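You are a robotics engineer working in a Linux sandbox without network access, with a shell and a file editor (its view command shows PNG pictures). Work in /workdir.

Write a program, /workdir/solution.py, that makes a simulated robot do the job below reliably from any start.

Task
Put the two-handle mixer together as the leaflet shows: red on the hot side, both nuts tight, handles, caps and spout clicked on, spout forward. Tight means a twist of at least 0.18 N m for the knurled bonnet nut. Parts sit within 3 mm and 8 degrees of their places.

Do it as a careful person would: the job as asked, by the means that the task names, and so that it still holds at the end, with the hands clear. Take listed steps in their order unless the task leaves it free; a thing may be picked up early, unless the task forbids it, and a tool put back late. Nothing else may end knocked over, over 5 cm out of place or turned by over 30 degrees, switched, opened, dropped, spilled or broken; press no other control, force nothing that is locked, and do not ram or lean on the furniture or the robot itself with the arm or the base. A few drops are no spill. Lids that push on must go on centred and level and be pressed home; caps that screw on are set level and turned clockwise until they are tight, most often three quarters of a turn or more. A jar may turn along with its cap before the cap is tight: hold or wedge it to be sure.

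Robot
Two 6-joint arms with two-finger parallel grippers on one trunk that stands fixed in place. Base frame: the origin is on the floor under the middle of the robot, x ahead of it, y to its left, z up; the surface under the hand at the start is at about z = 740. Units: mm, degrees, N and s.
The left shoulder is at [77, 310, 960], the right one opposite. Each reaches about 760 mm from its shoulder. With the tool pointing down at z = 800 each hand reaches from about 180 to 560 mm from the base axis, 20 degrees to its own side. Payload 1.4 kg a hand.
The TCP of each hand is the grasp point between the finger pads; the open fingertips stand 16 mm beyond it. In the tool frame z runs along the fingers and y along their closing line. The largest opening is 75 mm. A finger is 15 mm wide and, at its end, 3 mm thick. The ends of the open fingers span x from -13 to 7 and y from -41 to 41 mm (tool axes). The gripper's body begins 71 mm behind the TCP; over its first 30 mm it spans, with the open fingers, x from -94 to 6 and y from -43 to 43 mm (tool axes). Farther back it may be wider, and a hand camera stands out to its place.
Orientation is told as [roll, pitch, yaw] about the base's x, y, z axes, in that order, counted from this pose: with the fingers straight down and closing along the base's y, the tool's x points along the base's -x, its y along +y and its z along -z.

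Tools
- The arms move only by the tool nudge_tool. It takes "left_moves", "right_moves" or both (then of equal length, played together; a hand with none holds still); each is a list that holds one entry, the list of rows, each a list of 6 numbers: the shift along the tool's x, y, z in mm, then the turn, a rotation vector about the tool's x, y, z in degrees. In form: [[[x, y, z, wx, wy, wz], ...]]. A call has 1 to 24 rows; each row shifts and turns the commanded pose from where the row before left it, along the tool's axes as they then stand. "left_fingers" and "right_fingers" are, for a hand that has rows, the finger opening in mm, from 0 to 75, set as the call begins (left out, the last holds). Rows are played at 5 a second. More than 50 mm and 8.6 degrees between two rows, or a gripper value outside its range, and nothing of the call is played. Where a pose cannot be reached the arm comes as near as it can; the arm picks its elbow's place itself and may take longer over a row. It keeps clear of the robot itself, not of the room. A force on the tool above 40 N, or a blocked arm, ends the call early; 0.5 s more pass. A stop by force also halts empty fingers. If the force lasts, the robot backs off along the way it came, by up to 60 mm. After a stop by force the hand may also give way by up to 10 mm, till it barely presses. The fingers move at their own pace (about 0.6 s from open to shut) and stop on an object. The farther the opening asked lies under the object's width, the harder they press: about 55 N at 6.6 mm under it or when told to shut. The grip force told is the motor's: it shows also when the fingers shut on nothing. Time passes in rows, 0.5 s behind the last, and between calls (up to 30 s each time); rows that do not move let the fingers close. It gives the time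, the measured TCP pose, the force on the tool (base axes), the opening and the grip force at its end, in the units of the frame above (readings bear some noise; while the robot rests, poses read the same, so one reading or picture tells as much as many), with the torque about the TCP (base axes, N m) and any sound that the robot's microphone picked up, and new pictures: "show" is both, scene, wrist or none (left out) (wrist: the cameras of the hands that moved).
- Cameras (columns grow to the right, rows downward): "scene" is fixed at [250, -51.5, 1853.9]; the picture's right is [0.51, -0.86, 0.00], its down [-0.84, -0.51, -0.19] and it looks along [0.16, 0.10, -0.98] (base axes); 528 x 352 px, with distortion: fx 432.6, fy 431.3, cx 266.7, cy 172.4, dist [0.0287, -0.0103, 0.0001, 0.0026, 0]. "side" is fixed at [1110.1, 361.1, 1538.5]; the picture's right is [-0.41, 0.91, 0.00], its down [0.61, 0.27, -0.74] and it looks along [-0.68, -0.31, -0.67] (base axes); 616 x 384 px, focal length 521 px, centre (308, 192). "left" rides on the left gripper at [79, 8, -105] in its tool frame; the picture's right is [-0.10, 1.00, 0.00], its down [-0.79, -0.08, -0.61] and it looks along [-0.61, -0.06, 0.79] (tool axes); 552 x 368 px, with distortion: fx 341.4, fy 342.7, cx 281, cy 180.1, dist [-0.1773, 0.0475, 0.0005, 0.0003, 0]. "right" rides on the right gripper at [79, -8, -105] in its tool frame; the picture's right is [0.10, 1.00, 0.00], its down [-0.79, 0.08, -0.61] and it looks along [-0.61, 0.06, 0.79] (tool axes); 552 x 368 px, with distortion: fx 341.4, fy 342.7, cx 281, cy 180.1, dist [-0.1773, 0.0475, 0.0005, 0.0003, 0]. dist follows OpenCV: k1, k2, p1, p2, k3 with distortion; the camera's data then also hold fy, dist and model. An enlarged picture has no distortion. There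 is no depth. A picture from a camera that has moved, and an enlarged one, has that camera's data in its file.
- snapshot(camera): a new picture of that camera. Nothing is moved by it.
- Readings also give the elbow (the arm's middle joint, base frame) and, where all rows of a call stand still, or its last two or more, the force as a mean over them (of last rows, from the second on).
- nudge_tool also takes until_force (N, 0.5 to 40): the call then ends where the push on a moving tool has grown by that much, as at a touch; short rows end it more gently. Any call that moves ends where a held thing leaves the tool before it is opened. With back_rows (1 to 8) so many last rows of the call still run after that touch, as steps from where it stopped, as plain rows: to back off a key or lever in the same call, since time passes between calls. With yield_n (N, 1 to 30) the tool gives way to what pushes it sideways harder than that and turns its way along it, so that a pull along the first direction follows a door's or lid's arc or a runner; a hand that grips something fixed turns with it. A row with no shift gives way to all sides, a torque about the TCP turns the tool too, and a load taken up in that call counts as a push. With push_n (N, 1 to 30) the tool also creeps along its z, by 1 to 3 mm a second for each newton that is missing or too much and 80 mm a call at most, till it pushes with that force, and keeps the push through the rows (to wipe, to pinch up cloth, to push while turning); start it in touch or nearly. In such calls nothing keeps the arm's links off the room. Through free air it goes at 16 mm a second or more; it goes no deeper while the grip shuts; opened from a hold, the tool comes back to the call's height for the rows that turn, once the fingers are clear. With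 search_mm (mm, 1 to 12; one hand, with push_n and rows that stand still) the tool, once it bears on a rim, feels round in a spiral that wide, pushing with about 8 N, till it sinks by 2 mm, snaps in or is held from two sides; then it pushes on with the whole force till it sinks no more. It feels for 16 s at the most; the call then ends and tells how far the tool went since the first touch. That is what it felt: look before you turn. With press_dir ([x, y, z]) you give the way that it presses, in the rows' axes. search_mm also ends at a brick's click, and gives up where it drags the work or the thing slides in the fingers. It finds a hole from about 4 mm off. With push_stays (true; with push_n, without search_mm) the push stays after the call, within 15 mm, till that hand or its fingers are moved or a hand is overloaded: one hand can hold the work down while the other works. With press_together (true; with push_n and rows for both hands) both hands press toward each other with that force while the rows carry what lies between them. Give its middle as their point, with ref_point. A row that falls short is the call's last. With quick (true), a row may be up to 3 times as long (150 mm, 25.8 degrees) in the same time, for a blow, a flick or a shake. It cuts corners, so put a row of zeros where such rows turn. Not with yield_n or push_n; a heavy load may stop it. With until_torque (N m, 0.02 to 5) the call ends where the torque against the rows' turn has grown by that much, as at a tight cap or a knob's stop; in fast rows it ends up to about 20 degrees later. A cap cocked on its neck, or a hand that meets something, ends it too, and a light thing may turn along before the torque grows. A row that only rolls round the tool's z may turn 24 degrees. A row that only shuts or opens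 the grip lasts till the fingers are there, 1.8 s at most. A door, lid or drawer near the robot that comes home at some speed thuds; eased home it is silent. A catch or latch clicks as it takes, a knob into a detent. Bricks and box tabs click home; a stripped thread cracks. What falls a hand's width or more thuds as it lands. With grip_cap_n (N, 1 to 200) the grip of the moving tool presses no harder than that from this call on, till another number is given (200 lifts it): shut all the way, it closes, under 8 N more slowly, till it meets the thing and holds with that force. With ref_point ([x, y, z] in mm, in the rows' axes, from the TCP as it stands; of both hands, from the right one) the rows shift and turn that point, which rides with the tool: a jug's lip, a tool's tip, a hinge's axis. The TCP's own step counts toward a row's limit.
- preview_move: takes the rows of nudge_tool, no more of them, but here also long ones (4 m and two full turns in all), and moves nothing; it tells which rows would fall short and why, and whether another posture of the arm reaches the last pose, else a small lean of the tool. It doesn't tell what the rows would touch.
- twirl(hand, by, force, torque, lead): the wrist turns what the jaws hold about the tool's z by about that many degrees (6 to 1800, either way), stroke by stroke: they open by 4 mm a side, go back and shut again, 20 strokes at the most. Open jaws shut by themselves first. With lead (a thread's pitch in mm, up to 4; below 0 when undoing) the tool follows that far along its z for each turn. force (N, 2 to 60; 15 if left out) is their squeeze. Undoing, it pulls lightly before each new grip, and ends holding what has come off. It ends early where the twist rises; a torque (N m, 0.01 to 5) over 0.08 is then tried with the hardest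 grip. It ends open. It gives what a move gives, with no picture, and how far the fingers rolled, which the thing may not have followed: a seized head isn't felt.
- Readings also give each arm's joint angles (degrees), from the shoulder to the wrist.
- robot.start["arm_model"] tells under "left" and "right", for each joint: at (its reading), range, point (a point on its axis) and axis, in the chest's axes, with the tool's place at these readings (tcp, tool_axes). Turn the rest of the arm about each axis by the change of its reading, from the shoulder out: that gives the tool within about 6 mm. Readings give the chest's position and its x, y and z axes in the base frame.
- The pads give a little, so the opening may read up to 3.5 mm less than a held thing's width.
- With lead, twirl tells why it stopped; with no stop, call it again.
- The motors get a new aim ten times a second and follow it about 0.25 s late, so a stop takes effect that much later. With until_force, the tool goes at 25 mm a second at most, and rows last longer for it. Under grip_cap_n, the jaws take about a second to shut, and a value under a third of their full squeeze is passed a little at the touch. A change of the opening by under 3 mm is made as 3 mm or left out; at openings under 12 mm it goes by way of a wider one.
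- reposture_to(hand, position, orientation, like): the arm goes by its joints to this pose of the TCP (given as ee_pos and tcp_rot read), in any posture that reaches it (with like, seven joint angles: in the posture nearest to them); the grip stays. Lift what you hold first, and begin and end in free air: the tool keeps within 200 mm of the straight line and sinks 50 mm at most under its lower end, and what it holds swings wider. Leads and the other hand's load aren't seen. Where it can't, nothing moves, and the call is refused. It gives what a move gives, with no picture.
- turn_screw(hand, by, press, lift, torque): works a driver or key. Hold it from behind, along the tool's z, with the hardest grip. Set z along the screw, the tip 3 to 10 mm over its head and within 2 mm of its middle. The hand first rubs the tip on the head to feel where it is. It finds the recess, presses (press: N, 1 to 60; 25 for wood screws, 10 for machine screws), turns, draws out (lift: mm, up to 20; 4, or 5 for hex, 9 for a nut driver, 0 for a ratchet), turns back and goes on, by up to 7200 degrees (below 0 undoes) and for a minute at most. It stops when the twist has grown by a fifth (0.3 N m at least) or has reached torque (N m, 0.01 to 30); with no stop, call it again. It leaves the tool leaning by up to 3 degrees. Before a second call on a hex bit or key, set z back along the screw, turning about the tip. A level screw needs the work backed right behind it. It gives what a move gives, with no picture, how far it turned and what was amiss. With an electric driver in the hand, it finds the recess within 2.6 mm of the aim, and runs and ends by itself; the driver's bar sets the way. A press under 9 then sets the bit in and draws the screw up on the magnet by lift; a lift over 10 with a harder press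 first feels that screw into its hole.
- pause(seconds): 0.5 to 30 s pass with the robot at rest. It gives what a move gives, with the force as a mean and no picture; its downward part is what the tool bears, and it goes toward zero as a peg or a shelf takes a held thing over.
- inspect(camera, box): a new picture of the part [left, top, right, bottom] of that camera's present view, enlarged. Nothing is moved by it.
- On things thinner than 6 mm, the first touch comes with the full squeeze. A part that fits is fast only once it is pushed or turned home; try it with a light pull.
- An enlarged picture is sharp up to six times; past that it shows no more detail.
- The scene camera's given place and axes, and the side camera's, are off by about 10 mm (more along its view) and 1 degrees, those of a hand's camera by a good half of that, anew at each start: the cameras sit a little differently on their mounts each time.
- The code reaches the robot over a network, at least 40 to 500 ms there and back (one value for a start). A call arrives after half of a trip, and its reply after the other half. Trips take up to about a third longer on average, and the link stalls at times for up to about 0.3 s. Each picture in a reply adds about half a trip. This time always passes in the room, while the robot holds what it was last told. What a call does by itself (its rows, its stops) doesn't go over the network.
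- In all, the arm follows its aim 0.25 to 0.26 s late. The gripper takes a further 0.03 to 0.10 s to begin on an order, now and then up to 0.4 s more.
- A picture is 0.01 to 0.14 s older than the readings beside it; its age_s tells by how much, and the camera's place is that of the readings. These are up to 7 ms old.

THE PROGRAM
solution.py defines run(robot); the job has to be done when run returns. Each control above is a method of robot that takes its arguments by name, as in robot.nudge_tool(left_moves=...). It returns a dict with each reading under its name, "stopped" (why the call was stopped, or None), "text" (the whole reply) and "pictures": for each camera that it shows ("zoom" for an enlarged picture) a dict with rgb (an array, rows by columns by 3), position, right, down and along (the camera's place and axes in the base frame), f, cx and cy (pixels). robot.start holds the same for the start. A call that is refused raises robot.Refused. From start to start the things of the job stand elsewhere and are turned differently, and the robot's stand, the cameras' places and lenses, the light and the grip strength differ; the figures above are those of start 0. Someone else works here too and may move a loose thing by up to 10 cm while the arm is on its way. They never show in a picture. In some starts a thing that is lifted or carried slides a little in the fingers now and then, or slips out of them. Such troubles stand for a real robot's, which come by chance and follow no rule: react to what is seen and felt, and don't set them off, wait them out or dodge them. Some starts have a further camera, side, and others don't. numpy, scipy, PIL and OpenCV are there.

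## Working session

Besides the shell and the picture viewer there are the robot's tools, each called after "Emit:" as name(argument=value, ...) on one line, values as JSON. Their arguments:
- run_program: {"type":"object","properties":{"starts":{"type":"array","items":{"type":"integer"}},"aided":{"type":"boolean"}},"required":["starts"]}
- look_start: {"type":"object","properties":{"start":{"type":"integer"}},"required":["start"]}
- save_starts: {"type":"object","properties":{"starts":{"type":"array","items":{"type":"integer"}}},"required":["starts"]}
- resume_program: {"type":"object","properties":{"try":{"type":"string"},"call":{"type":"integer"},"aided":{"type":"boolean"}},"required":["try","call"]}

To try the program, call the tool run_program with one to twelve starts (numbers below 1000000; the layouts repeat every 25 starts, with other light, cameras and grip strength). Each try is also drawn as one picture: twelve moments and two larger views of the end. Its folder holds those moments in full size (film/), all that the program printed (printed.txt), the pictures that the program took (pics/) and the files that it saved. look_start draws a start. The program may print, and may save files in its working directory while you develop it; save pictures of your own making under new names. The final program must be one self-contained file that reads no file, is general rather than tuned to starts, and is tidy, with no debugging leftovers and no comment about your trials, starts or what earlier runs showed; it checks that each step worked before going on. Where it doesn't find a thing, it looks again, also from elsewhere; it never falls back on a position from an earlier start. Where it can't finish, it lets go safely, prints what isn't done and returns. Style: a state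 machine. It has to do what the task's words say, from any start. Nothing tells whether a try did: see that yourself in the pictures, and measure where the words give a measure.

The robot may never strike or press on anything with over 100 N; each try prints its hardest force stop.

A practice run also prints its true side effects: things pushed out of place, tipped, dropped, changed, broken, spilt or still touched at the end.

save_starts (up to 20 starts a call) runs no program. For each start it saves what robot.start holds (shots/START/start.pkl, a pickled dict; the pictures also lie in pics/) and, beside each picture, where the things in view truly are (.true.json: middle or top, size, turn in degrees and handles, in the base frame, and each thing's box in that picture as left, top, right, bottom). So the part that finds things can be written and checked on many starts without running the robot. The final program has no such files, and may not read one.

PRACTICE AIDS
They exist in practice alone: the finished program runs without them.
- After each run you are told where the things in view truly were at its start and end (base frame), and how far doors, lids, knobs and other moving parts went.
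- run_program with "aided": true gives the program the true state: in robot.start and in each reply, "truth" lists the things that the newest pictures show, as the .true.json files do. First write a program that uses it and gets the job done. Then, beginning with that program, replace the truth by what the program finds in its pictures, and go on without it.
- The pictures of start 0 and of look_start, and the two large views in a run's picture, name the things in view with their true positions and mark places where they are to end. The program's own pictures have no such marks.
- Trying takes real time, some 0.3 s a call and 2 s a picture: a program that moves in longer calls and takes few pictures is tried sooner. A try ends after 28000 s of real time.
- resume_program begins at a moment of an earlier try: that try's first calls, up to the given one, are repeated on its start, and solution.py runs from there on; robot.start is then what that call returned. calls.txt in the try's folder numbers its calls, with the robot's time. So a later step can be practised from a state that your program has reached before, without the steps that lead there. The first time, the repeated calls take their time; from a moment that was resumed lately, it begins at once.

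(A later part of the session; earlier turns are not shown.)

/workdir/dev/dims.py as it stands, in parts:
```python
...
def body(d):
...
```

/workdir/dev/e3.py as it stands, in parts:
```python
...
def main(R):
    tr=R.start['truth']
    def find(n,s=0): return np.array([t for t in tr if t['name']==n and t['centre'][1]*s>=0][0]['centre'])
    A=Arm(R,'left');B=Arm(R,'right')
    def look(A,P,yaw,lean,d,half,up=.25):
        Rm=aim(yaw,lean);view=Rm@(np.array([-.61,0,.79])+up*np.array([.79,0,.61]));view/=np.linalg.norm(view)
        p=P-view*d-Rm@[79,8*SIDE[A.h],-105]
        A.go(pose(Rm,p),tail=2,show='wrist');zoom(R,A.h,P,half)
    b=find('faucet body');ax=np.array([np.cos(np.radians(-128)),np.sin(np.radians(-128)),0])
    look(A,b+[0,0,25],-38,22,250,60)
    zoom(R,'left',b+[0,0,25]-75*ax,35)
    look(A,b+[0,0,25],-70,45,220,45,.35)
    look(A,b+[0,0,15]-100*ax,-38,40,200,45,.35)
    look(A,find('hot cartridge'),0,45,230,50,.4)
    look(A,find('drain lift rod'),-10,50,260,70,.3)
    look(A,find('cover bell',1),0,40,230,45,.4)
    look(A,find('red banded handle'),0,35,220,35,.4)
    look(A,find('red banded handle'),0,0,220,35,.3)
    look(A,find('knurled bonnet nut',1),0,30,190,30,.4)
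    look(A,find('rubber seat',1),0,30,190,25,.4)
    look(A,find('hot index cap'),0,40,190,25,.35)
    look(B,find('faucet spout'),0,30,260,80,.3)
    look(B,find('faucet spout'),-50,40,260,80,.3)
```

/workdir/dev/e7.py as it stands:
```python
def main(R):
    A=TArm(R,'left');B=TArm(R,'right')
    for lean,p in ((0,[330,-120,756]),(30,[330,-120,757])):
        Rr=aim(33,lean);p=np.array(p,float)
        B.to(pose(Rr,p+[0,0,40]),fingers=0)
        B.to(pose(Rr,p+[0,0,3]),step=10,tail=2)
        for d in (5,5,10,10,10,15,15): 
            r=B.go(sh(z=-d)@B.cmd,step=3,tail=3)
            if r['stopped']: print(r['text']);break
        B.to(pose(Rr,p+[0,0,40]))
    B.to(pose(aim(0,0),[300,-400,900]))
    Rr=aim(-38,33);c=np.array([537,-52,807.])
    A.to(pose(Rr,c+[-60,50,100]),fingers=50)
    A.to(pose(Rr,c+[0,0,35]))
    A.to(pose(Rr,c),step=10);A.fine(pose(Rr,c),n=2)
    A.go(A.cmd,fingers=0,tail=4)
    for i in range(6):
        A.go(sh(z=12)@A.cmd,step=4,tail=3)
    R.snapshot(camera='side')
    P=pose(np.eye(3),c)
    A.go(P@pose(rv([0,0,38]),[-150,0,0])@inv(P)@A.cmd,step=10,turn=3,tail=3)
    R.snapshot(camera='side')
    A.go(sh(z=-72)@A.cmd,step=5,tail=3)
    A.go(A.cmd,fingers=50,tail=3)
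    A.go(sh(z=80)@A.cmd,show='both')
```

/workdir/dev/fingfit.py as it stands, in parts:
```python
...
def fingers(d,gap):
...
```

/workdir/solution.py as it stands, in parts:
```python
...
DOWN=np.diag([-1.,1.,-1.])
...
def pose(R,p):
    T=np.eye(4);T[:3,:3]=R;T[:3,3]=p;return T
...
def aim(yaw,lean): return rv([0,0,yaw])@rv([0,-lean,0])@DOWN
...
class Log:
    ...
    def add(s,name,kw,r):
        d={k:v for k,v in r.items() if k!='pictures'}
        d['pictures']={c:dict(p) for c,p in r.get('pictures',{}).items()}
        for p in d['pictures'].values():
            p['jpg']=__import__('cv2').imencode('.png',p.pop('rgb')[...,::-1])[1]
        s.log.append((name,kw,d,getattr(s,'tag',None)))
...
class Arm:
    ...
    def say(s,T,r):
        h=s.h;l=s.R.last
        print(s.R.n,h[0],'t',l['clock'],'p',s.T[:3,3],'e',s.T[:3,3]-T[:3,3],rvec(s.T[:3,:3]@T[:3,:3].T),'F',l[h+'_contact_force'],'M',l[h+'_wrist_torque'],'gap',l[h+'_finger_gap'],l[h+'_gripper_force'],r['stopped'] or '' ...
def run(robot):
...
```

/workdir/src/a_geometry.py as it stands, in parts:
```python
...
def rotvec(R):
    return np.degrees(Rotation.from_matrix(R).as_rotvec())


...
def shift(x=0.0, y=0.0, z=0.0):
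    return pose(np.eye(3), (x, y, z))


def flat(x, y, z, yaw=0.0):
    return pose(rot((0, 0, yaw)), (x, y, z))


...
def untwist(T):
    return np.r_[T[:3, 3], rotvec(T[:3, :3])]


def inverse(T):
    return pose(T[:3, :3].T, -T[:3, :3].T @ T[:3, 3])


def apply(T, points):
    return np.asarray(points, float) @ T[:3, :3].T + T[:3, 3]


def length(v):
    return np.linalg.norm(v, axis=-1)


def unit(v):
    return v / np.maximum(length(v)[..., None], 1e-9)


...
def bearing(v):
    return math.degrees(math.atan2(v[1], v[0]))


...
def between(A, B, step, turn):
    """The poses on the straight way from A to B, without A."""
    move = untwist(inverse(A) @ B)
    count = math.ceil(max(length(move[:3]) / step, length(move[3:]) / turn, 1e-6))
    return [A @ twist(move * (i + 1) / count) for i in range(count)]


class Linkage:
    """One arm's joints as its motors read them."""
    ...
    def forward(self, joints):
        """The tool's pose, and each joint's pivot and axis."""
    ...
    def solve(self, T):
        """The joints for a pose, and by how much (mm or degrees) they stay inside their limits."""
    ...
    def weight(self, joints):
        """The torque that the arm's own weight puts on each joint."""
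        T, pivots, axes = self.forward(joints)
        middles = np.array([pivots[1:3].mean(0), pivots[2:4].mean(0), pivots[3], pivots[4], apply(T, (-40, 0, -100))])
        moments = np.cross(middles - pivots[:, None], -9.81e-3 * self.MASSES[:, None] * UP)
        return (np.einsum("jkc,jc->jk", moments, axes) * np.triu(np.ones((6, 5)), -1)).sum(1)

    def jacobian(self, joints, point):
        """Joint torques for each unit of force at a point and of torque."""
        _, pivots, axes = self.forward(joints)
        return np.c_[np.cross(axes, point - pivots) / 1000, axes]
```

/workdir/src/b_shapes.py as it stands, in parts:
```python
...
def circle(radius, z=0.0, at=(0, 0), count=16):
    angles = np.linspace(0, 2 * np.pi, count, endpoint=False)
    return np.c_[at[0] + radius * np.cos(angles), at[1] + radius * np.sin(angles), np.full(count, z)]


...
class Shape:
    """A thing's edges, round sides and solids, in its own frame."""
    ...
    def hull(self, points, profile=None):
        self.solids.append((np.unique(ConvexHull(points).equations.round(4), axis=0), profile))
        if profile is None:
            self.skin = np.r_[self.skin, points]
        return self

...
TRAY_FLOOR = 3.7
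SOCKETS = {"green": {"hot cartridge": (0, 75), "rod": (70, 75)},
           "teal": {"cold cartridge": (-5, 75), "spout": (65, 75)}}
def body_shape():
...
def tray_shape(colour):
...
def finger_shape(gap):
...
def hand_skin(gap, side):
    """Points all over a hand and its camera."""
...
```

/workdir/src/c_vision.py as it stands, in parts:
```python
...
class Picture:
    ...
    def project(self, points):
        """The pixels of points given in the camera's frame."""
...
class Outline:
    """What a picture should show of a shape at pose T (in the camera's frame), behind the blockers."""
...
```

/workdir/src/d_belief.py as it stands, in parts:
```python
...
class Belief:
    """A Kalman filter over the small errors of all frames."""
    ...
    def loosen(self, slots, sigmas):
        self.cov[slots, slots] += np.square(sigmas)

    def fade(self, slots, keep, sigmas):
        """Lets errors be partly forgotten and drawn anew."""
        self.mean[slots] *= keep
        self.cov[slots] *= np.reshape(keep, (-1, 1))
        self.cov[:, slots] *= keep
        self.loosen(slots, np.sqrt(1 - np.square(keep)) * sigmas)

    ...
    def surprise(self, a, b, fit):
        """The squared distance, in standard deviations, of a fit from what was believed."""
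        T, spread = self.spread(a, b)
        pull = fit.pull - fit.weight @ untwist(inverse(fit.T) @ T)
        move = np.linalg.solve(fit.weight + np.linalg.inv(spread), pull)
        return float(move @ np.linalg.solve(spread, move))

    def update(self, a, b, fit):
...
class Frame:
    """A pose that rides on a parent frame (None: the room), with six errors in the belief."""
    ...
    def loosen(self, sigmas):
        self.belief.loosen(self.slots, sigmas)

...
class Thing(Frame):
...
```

```bash
cd /workdir; cat > src/e_arm.py <<'EOF'

# ---------------------------------------------------------------- the robot


class Link:
    """Calls the robot and keeps its latest readings."""

    def __init__(self, robot):
        self.robot, self.readings, self.arms, self.heard = robot, dict(robot.start), [], ""

    def __call__(self, tool, **arguments):
        reply = getattr(self.robot, tool)(**arguments)
        self.readings.update(reply)
        for arm in self.arms:
            arm.read()
        return reply


def camera_pose(data):
    U, _, V = np.linalg.svd(np.c_[data["right"], data["down"], data["along"]])
    return pose(U @ V, data["position"])


class Arm:
    """An arm that is told true poses; the belief turns them into what its motors must read."""

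    SAG = np.array([0, 0.05, 0.18, 0.45, 1.1, 0])         # degrees for each N m
    PLAY = np.array([0.04, 0.06, 0.08, 0.2, 0.2, 0.3])

    def __init__(self, link, belief, name):
        self.link, self.belief, self.name, self.side = link, belief, name, SIDES[name]
        self.linkage = Linkage(self.side, link.readings["chest position"][2])
        self.offsets = belief.add([1, 1, 1, 2, 2, 3])
        self.sag = belief.add([0, 0.04, 0.1, 0.25, 0.4, 0])
        self.stand = belief.add([8, 8, 6])
        self.play = belief.add(self.PLAY)
        self.joints, self.lag = None, np.zeros(6)
        self.read()
        self.command = self.reading
        mount = inverse(self.reading) @ camera_pose(link.readings["pictures"][name])
        self.camera = Frame(belief, self, mount, [5.5, 5.5, 5.5, 0.4, 0.4, 0.4])
        link.arms.append(self)

    def value(self, key):
        return np.array(self.link.readings[f"{self.name}_{key}"], float)

    def read(self):
        self.reading = pose(Rotation.from_euler("xyz", self.value("tcp_rot"), degrees=True).as_matrix() @ DOWN, self.value("ee_pos"))
        joints = self.linkage.solve(self.reading)[0]
        if self.joints is not None:
            self.belief.fade(self.play, np.exp(-np.abs(joints - self.joints).max() / 25) * np.ones(6), self.PLAY)
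        self.joints, self.load = joints, self.linkage.weight(joints)
        self.gap = float(self.value("finger_gap"))

    def bend(self, state, load):
        return state[self.offsets] + state[self.play] + (self.SAG + state[self.sag]) * load

    def at(self, state):
        return shift(*state[self.stand]) @ self.linkage.forward(self.joints + self.bend(state, self.load))[0]

    def depends(self):
        return {*self.offsets, *self.sag[1:5], *self.stand, *self.play}

    @property
    def T(self):
        return self.at(self.belief.mean)

    def joints_for(self, T):
        joints = self.linkage.solve(shift(*-self.belief.mean[self.stand]) @ T)[0]
        return joints - self.bend(self.belief.mean, self.linkage.weight(joints))

    def room(self, T):
        """By how much a true pose stays within reach."""
        joints, room = self.linkage.solve(shift(*-self.belief.mean[self.stand]) @ T)
        joints = joints - self.belief.mean[self.offsets]
        return min(room, (joints - Linkage.LOW).min(), (Linkage.HIGH - joints).min())

    def facing(self, place):
        return bearing(np.asarray(place)[:2] - self.linkage.foot[:2])

    def command_for(self, T, push=None, point=None):
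        """The command under which the hand stays at T while it exerts push (force, torque) at point."""
        joints = self.joints_for(T) + self.lag
        if push is not None:
            joints = joints + self.linkage.jacobian(joints, T[:3, 3] if point is None else point) @ push / Linkage.STIFFNESS
        return self.linkage.forward(joints)[0]

    def drive(self, commands, fingers=None, show=None, **options):
        """Plays commands, one a row. Gives the last reply; its "stopped" tells of any early end."""
        for first in range(0, len(commands), 24):
            chunk = commands[first:first + 24]
            rows = [untwist(inverse(a) @ b).round(4).tolist() for a, b in zip([self.command] + chunk, chunk)]
            arguments = {f"{self.name}_moves": [rows], **options}
            if fingers is not None:
                arguments[f"{self.name}_fingers"] = float(np.clip(fingers, 0, 75))
            if show and first + 24 >= len(commands):
                arguments["show"] = show
            reply = self.link("nudge_tool", **arguments)
            self.command = chunk[-1]
            if not reply["stopped"] and "out of reach" in reply["text"]:
                reply["stopped"] = "out of reach"
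            if reply["stopped"]:
                self.command, self.lag = self.reading, np.zeros(6)
                break
        return reply

    def move(self, *targets, step=25, turn=8, rest=0, push=None, point=None, **options):
        """Goes straight from pose to pose."""
        commands = [self.command]
        for T in targets:
            commands += between(commands[-1], self.command_for(T, push, point), step, turn)
            commands.append(commands[-1])
        return self.drive(commands[1:-1] + [commands[-1]] * rest, **options)

    def stay(self, rows=3, **options):
        return self.drive([self.command] * rows, **options)

    def miss(self, T, point=(0, 0, 0)):
        """How far a point of the hand lies from where the pose T would put it."""
        return apply(self.T, point) - apply(T, point)

    def learn_lag(self, T, gain=0.7):
        self.lag = np.clip(self.lag + gain * (self.joints_for(T) - self.joints), -2.5, 2.5)

    def settle(self, T, across=0.5, upright=1.0, point=(0, 0, 0), tries=8):
        """Works against the joints' friction till a point of the hand is where the pose T puts it."""
        for _ in range(tries):
            miss = self.miss(T, point)
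            if length(miss[:2]) < across and abs(miss[2]) < upright:
                return True
            self.learn_lag(T)
            self.move(T, step=1.5)
        return False

EOF
cat > src/f_bench.py <<'EOF'

# ---------------------------------------------------------------- the bench: looking and finding ways


class Trouble(Exception):
    """A step that did not work."""


STANDING = np.array([1, 1, 0, 0, 0, 0.0])
LEAFLET = Shape().hull(box((700, -450, TABLE), (900, 450, TABLE + 260)))


class Bench:
    """The arms, the things on the table, and how to look at them and move between them."""

    def __init__(self, robot):
        self.link, self.belief = Link(robot), Belief()
        self.arms = {name: Arm(self.link, self.belief, name) for name in SIDES}
        self.scene = Frame(self.belief, None, camera_pose(robot.start["pictures"]["scene"]), [10, 10, 15, 1, 1, 1])
        self.things = {}

    def add(self, name, shape, T, sigmas):
        self.things[name] = Thing(self.belief, name, shape, T, sigmas)
        return self.things[name]

    # looking

    def picture(self, arm, reply=None):
        if not reply or arm.name not in reply.get("pictures", {}):
            reply = self.link("snapshot", camera=arm.name)
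        return Picture(reply["pictures"][arm.name], arm.camera)

    def close_up(self, arm, points, margin=25):
        """An enlarged picture of what a hand's camera shows round some points of the room."""
        whole = Picture(self.link.robot.start["pictures"][arm.name], arm.camera)
        pixels = whole.project(apply(inverse(arm.camera.T), points))
        size = whole.size * np.clip(((np.ptp(pixels, axis=0) + 2 * margin) / whole.size).max(), 0.2, 0.9)
        corner = np.clip((pixels.min(0) + pixels.max(0) - size) / 2, 0, whole.size - size)
        reply = self.link("inspect", camera=arm.name, box=[int(v) for v in (*corner, *(corner + size))])
        return Picture(reply["pictures"]["zoom"], arm.camera)

    def blockers(self, picture, thing, T):
        """The things that may stand between a picture's camera and a thing."""
        back, found = inverse(picture.camera.T), []
        middle, radius = thing.shape.ball
        middle = apply(T, middle)
        for other in self.things.values():
            place = back @ other.T
            centre, size = other.shape.ball
            centre = apply(place, centre)
            along = np.clip(centre @ middle / (middle @ middle), 0, 1)
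            if other is not thing and length(centre - along * middle) < size + radius:
                found.append((other.shape, place))
        arm = picture.camera.parent
        return found + ([(finger_shape(arm.gap), inverse(picture.camera.local))] if arm else [])

    def see(self, picture, thing, loose=None, least=0.3):
        """Fits a thing to a picture and learns from it. With loose, it may have moved by so much."""
        T, spread = self.belief.spread(picture.camera, thing)
        spread = 1.5 * spread + np.diag(np.square([0.3] * 6 if loose is None else np.maximum(loose, 0.3)))
        fit = locate(picture, thing.shape, T, spread, self.blockers(picture, thing, T))
        if fit.score < least:
            return False
        if self.belief.surprise(picture.camera, thing, fit) > 22:
            if loose is None:
                return False
            thing.loosen(loose)
        self.belief.update(picture.camera, thing, fit)
        return True

    def see_fingers(self, arm, picture):
        T, spread = self.belief.spread(arm.camera, arm)
        fit = locate(picture, finger_shape(arm.gap), T, spread + np.eye(6) * 0.05)
        if fit.score > 0.45:
            self.belief.update(arm.camera, arm, fit)
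        return fit.score > 0.45

    # finding ways

    def clearance(self, arm, poses, gap=None, ignore=(), load=None):
        """For each pose, how near the hand, and what it carries, would come to anything."""
        skin = hand_skin(arm.gap if gap is None else gap, arm.side)
        if load is not None:
            skin = np.r_[skin, apply(load.local, load.shape.skin)]
        points = np.concatenate([apply(T, skin) for T in poses])
        least = np.minimum(points[:, 2] - TABLE + 3, LEAFLET.distance(points))
        for thing in self.things.values():
            if thing not in ignore and thing.parent is not arm:
                local = apply(inverse(thing.T), points)
                middle, radius = thing.shape.ball
                near = length(local - middle) < radius + 30
                if near.any():
                    least[near] = np.minimum(least[near], thing.shape.distance(local[near]))
        return least.reshape(len(poses), -1).min(1).clip(None, 30)

    def carried(self, arm):
        return next((thing for thing in self.things.values() if thing.parent is arm), None)

    def route(self, arm, goal, gap=None):
        """The corners of a clear way to the goal that stays within reach."""
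        start, load, best = arm.T, self.carried(arm), (-np.inf, None)

        def raised(T, height):
            T = shift(z=max(height - T[2, 3], 0)) @ T
            for _ in range(30):
                if arm.room(T) > 8:
                    break
                T = shift(*(5 * unit(arm.linkage.foot[:2] - T[:2, 3]))) @ T
            return T

        ends = self.clearance(arm, [start, goal], gap, load=load)
        low = min(start[2, 3], goal[2, 3])
        for rise in (0, 25, 50, 80, 110, 150, 190, 230):
            corners = [raised(start, low + rise), raised(goal, low + rise), goal] if rise else [goal]
            way = [T for a, b in zip([start] + corners, corners) for T in between(a, b, 10, 6)]
            from_ends = np.array([[length(untwist(inverse(T) @ end)) for end in (start, goal)] for T in way])
            wanted = np.minimum(18, (ends - 1 + 0.25 * from_ends).min(1))
            reach = min(arm.room(T) for T in way[::2]) - min(4, arm.room(start) - 1)
            worth = min((self.clearance(arm, way, gap, load=load) - wanted).min(), reach)
            if worth > best[0]:
                best = worth, corners
            if worth >= 0:
                break
        if best[0] < -10:
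            raise Trouble(f"the {arm.name} hand finds no clear way")
        corners = best[1]
        return [T for before, T in zip([start] + corners, corners) if T is goal or length(untwist(inverse(before) @ T)) > 1]

    def travel(self, arm, goal, fingers=None, **options):
        arm.lag = np.zeros(6)
        reply = arm.move(*self.route(arm, goal, max(arm.gap, fingers or 0)), fingers=fingers, **options)
        if reply["stopped"]:
            raise Trouble(f"the {arm.name} hand was stopped on its way")
        return reply

    def park(self, arm):
        home = pose(aim(20 * arm.side, 0), (240, 450 * arm.side, TABLE + 235))
        if length(arm.T[:3, 3] - home[:3, 3]) > 45:
            self.travel(arm, home, step=40)

    def take_turn(self, arm):
        """Gives the table to one arm."""
        for other in self.arms.values():
            if other is not arm:
                self.park(other)

    def viewpoint(self, arm, target, yaw, lean, distance):
        """The hand's pose from which its camera sees a point, a little in front of the fingers."""
        R, mount = aim(yaw, lean), arm.camera.local
        return pose(R, target - R @ apply(mount, distance * unit(np.array([0, -0.17, 1]))))

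    def view(self, arm, target, choices, fingers=None):
        """Goes to the first free viewpoint of the choices (yaw from the arm's own, lean, distance); gives its picture."""
        for yaw, lean, distance in choices:
            T = self.viewpoint(arm, target, arm.facing(target) + yaw, lean, distance)
            if arm.room(T) > 12 and self.clearance(arm, [T], fingers)[0] > 25:
                return self.picture(arm, self.travel(arm, T, fingers, step=35, rest=2, show="wrist"))
        return None

EOF
cat > dev/tail.py <<'EOF'

# ================================================================ development only
import pickle,time,sys,os,base64,zlib
np.set_printoptions(precision=2,suppress=True,linewidth=200)
class Log:
    def __init__(s,robot):
        s.r=robot;s.log=[];s.start=robot.start;s.Refused=robot.Refused;s.n=globals().get('CALL0',0);s.t0=time.time()
    def __getattr__(s,name):
        f=getattr(s.r,name)
        def g(**kw):
            r=f(**kw);s.n+=1
            if 'truth' in r: s.truth=r['truth']
            odd=[l for l in r['text'].split('\n') if l and not l.startswith(('clock','left_','right_','chest','left joints','right joints')) ] if name not in('inspect','snapshot') else []
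            odd=[l for l in odd if 'picture' not in l.lower() and 'truth' not in l]
            if odd: print('   [%d] %s:'%(s.n,name),' | '.join(odd)[:330])
            s.log.append((s.n,name,kw,{k:v for k,v in r.items() if k not in('pictures','text')}))
            return r
        return g
LOG=None;SEEN=[];VERBOSE=True
def say(*a): print('%d'%LOG.n,*a,flush=True)
_locate=locate
def locate(picture,shape,expected,spread,blockers=(),**k):
    t=time.time();fit=_locate(picture,shape,expected,spread,blockers,**k);globals()['LAST']=(fit,blockers,expected,time.time()-t);return fit
def overlay(picture,shape,T,blockers,name):
    im=cv2.resize(picture.raw,None,fx=1.5,fy=1.5,interpolation=cv2.INTER_CUBIC)
    for u in Outline(picture,shape,T,blockers).pixels: cv2.circle(im,tuple(int(v) for v in ((u+.5)*1.5-.5)*16),14,(255,0,255),-1,cv2.LINE_AA,4)
    if picture.camera.parent: im=im[::-1,::-1]
    cv2.imwrite('v%04d_%s.jpg'%(LOG.n,name.replace(' ','_')),im[...,::-1])
_pinit=Picture.__init__
def pinit(s,data,camera): _pinit(s,data,camera);s.raw=np.ascontiguousarray(data['rgb']);s.data={k:v for k,v in data.items() if k!='rgb'}
Picture.__init__=pinit
_see=Bench.see
def see(s,picture,thing,*a,**k):
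    before=thing.local;ok=_see(s,picture,thing,*a,**k);fit,bl,exp,dt=LAST
    if VERBOSE: say('  see',thing.name,'zoom' if picture.focal[0]>500 else '','ok' if ok else 'NO','%.2f'%fit.score,'off',untwist(inverse(exp)@fit.T).round(1),'moved',untwist(inverse(before)@thing.local).round(1),'sur %.0f'%SUR,'%.1fs'%dt)
    overlay(picture,thing.shape,fit.T,bl,thing.name)
    SEEN.append(dict(n=LOG.n,name=thing.name,ok=ok,fit=fit.T,score=fit.score,T=inverse(picture.camera.T)@thing.T,cam=picture.camera.T,data=picture.data,png=cv2.imencode('.png',picture.raw)[1],exp=exp,
        gap=picture.camera.parent.gap if picture.camera.parent else None,mount=picture.camera.local,parent=getattr(thing.parent,'name',None),others={n:t.T for n,t in s.things.items()}))
    return ok
Bench.see=see;SUR=0
_sur=Belief.surprise
def sur(s,*a): globals()['SUR']=_sur(s,*a);return SUR
Belief.surprise=sur
def state(arm,T=None,tag=''):
    W=arm.T;r=arm.link.readings
    say(tag,arm.name[0],'t',r['clock'],W[:3,3].round(1),'' if T is None else 'e %s %s'%((W[:3,3]-T[:3,3]).round(1),rotvec(W[:3,:3]@T[:3,:3].T).round(1)),'F',arm.value('contact_force'),'M',arm.value('wrist_torque'),'dq',(arm.linkage.solve(arm.command)[0]-arm.joints).round(1),'gap',arm.gap,arm.value('gripper_force'))
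def truth(*names):
    for t in getattr(LOG,'truth',[]):
        if any(n in t['name'] for n in names): say('   truth',t['name'],t['centre'],t['yaw'],t['tilt'],t['foot_top_z'])
class _P(pickle.Pickler):
    def persistent_id(s,o):
        if o is LOG: return 'robot'
        if isinstance(o,Shape):
            for k,v in SHAPES.items():
                if v is o: return 'shape:'+k
        if isinstance(o,type) and o.__name__ in globals() and globals()[o.__name__] is o and o.__module__==Link.__module__: return 'class:'+o.__name__
        if isinstance(o,np.ndarray) and o.dtype==np.uint8 and o.ndim==3: return 'img:%d:%d'%o.shape[:2]
class _U(pickle.Unpickler):
    def persistent_load(s,p):
        k=p.split(':');return LOG if p=='robot' else SHAPES[k[1]] if k[0]=='shape' else globals()[k[1]] if k[0]=='class' else np.zeros((int(k[1]),int(k[2]),3),np.uint8)
def checkpoint(job,tag=''):
    with open('ck%d.pkl'%LOG.n,'wb') as f: _P(f).dump(job)
    say('checkpoint',tag)
def restore():
    import io
    job=_U(io.BytesIO(zlib.decompress(base64.b64decode(CKPT)))).load()
    job.things['body'].shape=body_shape()
    for c in ('green','teal'):
        if c in job.things: job.things[c].shape=tray_shape(c)
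    return job
def aided_survey(b):
    rng=np.random.default_rng(0)
    for t in b.link.robot.start['truth']:
        n=t['name'];x,y,_=t['centre'];z=t['foot_top_z'][0];side='hot' if y>0 else 'cold';e=rng.normal(size=2)*3
        if n=='faucet body': b.add('body',body_shape(),flat(x+e[0],y+e[1],TABLE,t['yaw']),[6,6,0,0,0,2]);continue
        kind=next((k for k in SHAPES if k in n),None)
        if not kind: continue
        if kind=='spout': x,y=apply(flat(x,y,0,t['yaw']),(0,36,0))[:2]
        z=TABLE+(TRAY_FLOOR if z>742 else 0)
        b.add(kind if kind in('spout','rod') else side+' '+kind,SHAPES[kind],flat(x+e[0],y+e[1],z,t['yaw']),[6,6,.3,1,1,3])
        if kind=='cartridge':
            c='green' if y>0 else 'teal';at=SOCKETS[c][side+' cartridge'];b.add(c,tray_shape(c),flat(x+e[0],y+e[1],TABLE,t['yaw'])@shift(-at[0],-at[1]),[6,6,0,0,0,2])
_run=globals().get('run')
def run(robot):
    globals()['LOG']=Log(robot)
    try: (globals().get('main') or _run)(LOG)
    finally:
        pickle.dump(LOG.log,open('log.pkl','wb'));pickle.dump(SEEN,open('seen.pkl','wb'));print('calls',LOG.n,'real %.0f s'%(time.time()-LOG.t0))
EOF
cat > dev/b.sh <<'EOF'
#!/bin/bash
# dev/b.sh [experiment.py] [run call]   -> development build
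cd /workdir; cat src/*.py dev/tail.py > solution.py
[ -n "$1" ] && [ "$1" != "-" ] && cat "$1" >> solution.py
if [ -n "$2" ]; then python3 - "$2" "$3" >> solution.py <<'P'
import sys,base64,zlib
print('CALL0=%s\nCKPT=%r'%(sys.argv[2],base64.b64encode(zlib.compress(open(f'/workdir/runs/{sys.argv[1]}/ck{sys.argv[2]}.pkl','rb').read())).decode()))
P
fi
python3 -c "import ast;ast.parse(open('/workdir/solution.py').read())"
EOF
chmod +x dev/b.sh; cat > dev/x1.py <<'EOF'
def calibrate(b,arm,views):
    b.take_turn(arm);body=b.things['body']
    for v in views:
        pic=b.view(arm,apply(body.T,(0,0,50)),[(v[0],l,v[2]) for l in range(v[1],50,8)],75)
        if pic is None: say('no view',v);continue
        b.see(pic,body)
def report(b):
    for a in b.arms.values():
        m=b.belief.mean;s=np.sqrt(np.diag(b.belief.cov))
        say(a.name,'dq',m[a.offsets],'+-',s[a.offsets],'sag',m[a.sag][1:5],'stand',m[a.stand],'mount',m[a.camera.slots])
    say('body',untwist(b.things['body'].T))
def main(R):
    b=Bench(R);aided_survey(b)
    for a in b.arms.values():
        say(b.see_fingers(a,Picture(R.start['pictures'][a.name],a.camera)),LAST[0].score)
    for a in b.arms.values():
        calibrate(b,a,[(0,10,300),(-40,10,260),(-25,30,230),(35,30,260),(40,5,250),(0,0,240)])
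    report(b);checkpoint(b)
EOF
dev/b.sh dev/x1.py
```

```text
(no output)
```

Emit:
run_program(starts=[0], aided=true)

```text
start 0: the program ran to its end; ended at 37 s after 13 calls; force stops 0; side effects: none; picture: runs/014_start0/film.png
truly, at the start (base frame, mm): faucet body middle [537.0, -52.0, 783.0], turned -128.0 degrees; rubber seat middle [442.0, 146.0, 749.0], turned -10.0 degrees; hot cartridge middle [600.0, 230.0, 775.0], turned -90.0 degrees; cover bell middle [525.0, 290.0, 768.0], turned -90.0 degrees; rubber seat middle [445.0, -380.0, 749.0], turned -90.0 degrees; cold cartridge middle [600.0, -315.0, 775.0], turned -90.0 degrees; cover bell middle [525.0, -260.0, 768.0], turned -90.0 degrees; drain lift rod middle [600.0, 160.0, 794.0], turned -90.0 degrees; knurled bonnet nut middle [441.0, 205.0, 752.0], turned 18.0 degrees; red banded handle middle [529.0, 220.0, 759.0], turned 28.0 degrees; hot index cap middle [459.0, 366.0, 748.0], turned 37.0 degrees; knurled bonnet nut middle [383.0, -313.0, 748.0], turned 151.0 degrees; blue banded handle middle [525.0, -340.0, 759.0], turned -90.0 degrees; cold index cap middle [465.0, -280.0, 752.0], turned 140.0 degrees; faucet spout middle [564.0, -385.0, 801.0], turned -90.0 degrees; faucet fittings tray middle [525.0, -320.0, 754.0], turned -90.0 degrees
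truly, at the end (base frame, mm): faucet body middle [537.0, -52.0, 783.0], turned -128.0 degrees; rubber seat middle [442.0, 146.0, 749.0], turned -10.0 degrees; hot cartridge middle [600.0, 230.0, 775.0], turned -90.0 degrees; cover bell middle [525.0, 290.0, 768.0], turned -90.0 degrees; rubber seat middle [445.0, -380.0, 749.0], turned -90.0 degrees; cold cartridge middle [600.0, -315.0, 775.0], turned -90.0 degrees; cover bell middle [525.0, -260.0, 768.0], turned -90.0 degrees; drain lift rod middle [600.0, 160.0, 794.0], turned -90.0 degrees; knurled bonnet nut middle [441.0, 205.0, 752.0], turned 18.0 degrees; red banded handle middle [529.0, 220.0, 759.0], turned 28.0 degrees; hot index cap middle [459.0, 366.0, 748.0], turned 37.0 degrees; knurled bonnet nut middle [383.0, -313.0, 748.0], turned 151.0 degrees; blue banded handle middle [525.0, -340.0, 759.0], turned -90.0 degrees; cold index cap middle [465.0, -280.0, 752.0], turned 140.0 degrees; faucet spout middle [564.0, -385.0, 801.0], turned -90.0 degrees; faucet fittings tray middle [525.0, -320.0, 754.0], turned -90.0 degrees
0 True 0.6974979895094484
0 True 0.7317633836928304
1   see body  ok 0.55 off [13.7 -1.3 -4.1  0.4 -0.7 -3. ] moved [ 0.6 -1.5  0.   0.   0.  -0.8] sur 2 0.4s
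2   see body  ok 0.58 off [-4.3  0.1 -0.3  0.6  0.5  0.5] moved [ 0.  -0.9  0.   0.   0.   1.7] sur 5 0.3s
3   see body  ok 0.58 off [ 3.  -0.5  0.9  0.3 -0.2 -0.2] moved [ 0.3 -0.7  0.   0.   0.  -0.6] sur 8 0.3s
4   see body  ok 0.50 off [ 1.1  0.4  1.3  0.3 -0.2 -0.1] moved [-0.  -0.6  0.   0.   0.  -0.5] sur 2 0.3s
5   see body  ok 0.51 off [-1.9  0.6  0.7 -0.1 -0.1  0.1] moved [-0.1  0.4  0.   0.   0.   0.3] sur 7 0.2s
6   see body  ok 0.58 off [-1.1 -0.1  0.3  0.1 -0.   0.1] moved [-0.1 -0.1  0.   0.   0.   0. ] sur 2 0.3s
8   see body  ok 0.48 off [ 5.1 -5.2 -7.  -2.8  0.1 -5.3] moved [ 0.9  0.7  0.   0.   0.  -0.2] sur 4 0.4s
9   see body  ok 0.50 off [-2.  -1.2 -0.3  0.   0.5 -0.1] moved [0.1 0.2 0.  0.  0.  0.2] sur 2 0.3s
10   see body  ok 0.48 off [ 0.6  0.7  0.4 -0.   0.2 -0.3] moved [0.  0.1 0.  0.  0.  0. ] sur 2 0.2s
11   see body  ok 0.49 off [ 1.4  0.7 -1.7 -0.  -0.3 -0.1] moved [-0.1  0.2  0.   0.   0.   0.1] sur 2 0.3s
12   see body  ok 0.50 off [ 0.3 -1.5  0.  -0.4 -0.   0.4] moved [-0.1  0.   0.   0.   0.  -0. ] sur 3 0.2s
13   see body  ok 0.51 off [-0.6 -1.1  0.4 -0.1  0.  -0. ] moved [-0.  0.  0.  0.  0.  0.] sur 2 0.3s
13 left dq [-0.2  -0.32 -0.62  2.28  1.4   2.3 ] +- [0.56 0.61 0.67 0.49 0.19 0.44] sag [-0.02 -0.03  0.01 -0.11] stand [ 5.48 -4.31 -1.59] mount [-2.38 -3.41  0.4  -0.07  0.24 -0.04]
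13 right dq [ 0.27 -0.5  -0.43  0.16  1.52 -5.64] +- [0.56 0.59 0.6  0.36 0.18 0.37] sag [-0.   -0.02  0.03 -0.12] stand [-0.7   4.29 -0.33] mount [-7.03 -0.31  3.04  0.58 -0.17  0.58]
13 body [ 534.69  -52.39  740.     -0.     -0.   -127.84]
13 checkpoint 
calls 13 real 34 s
```

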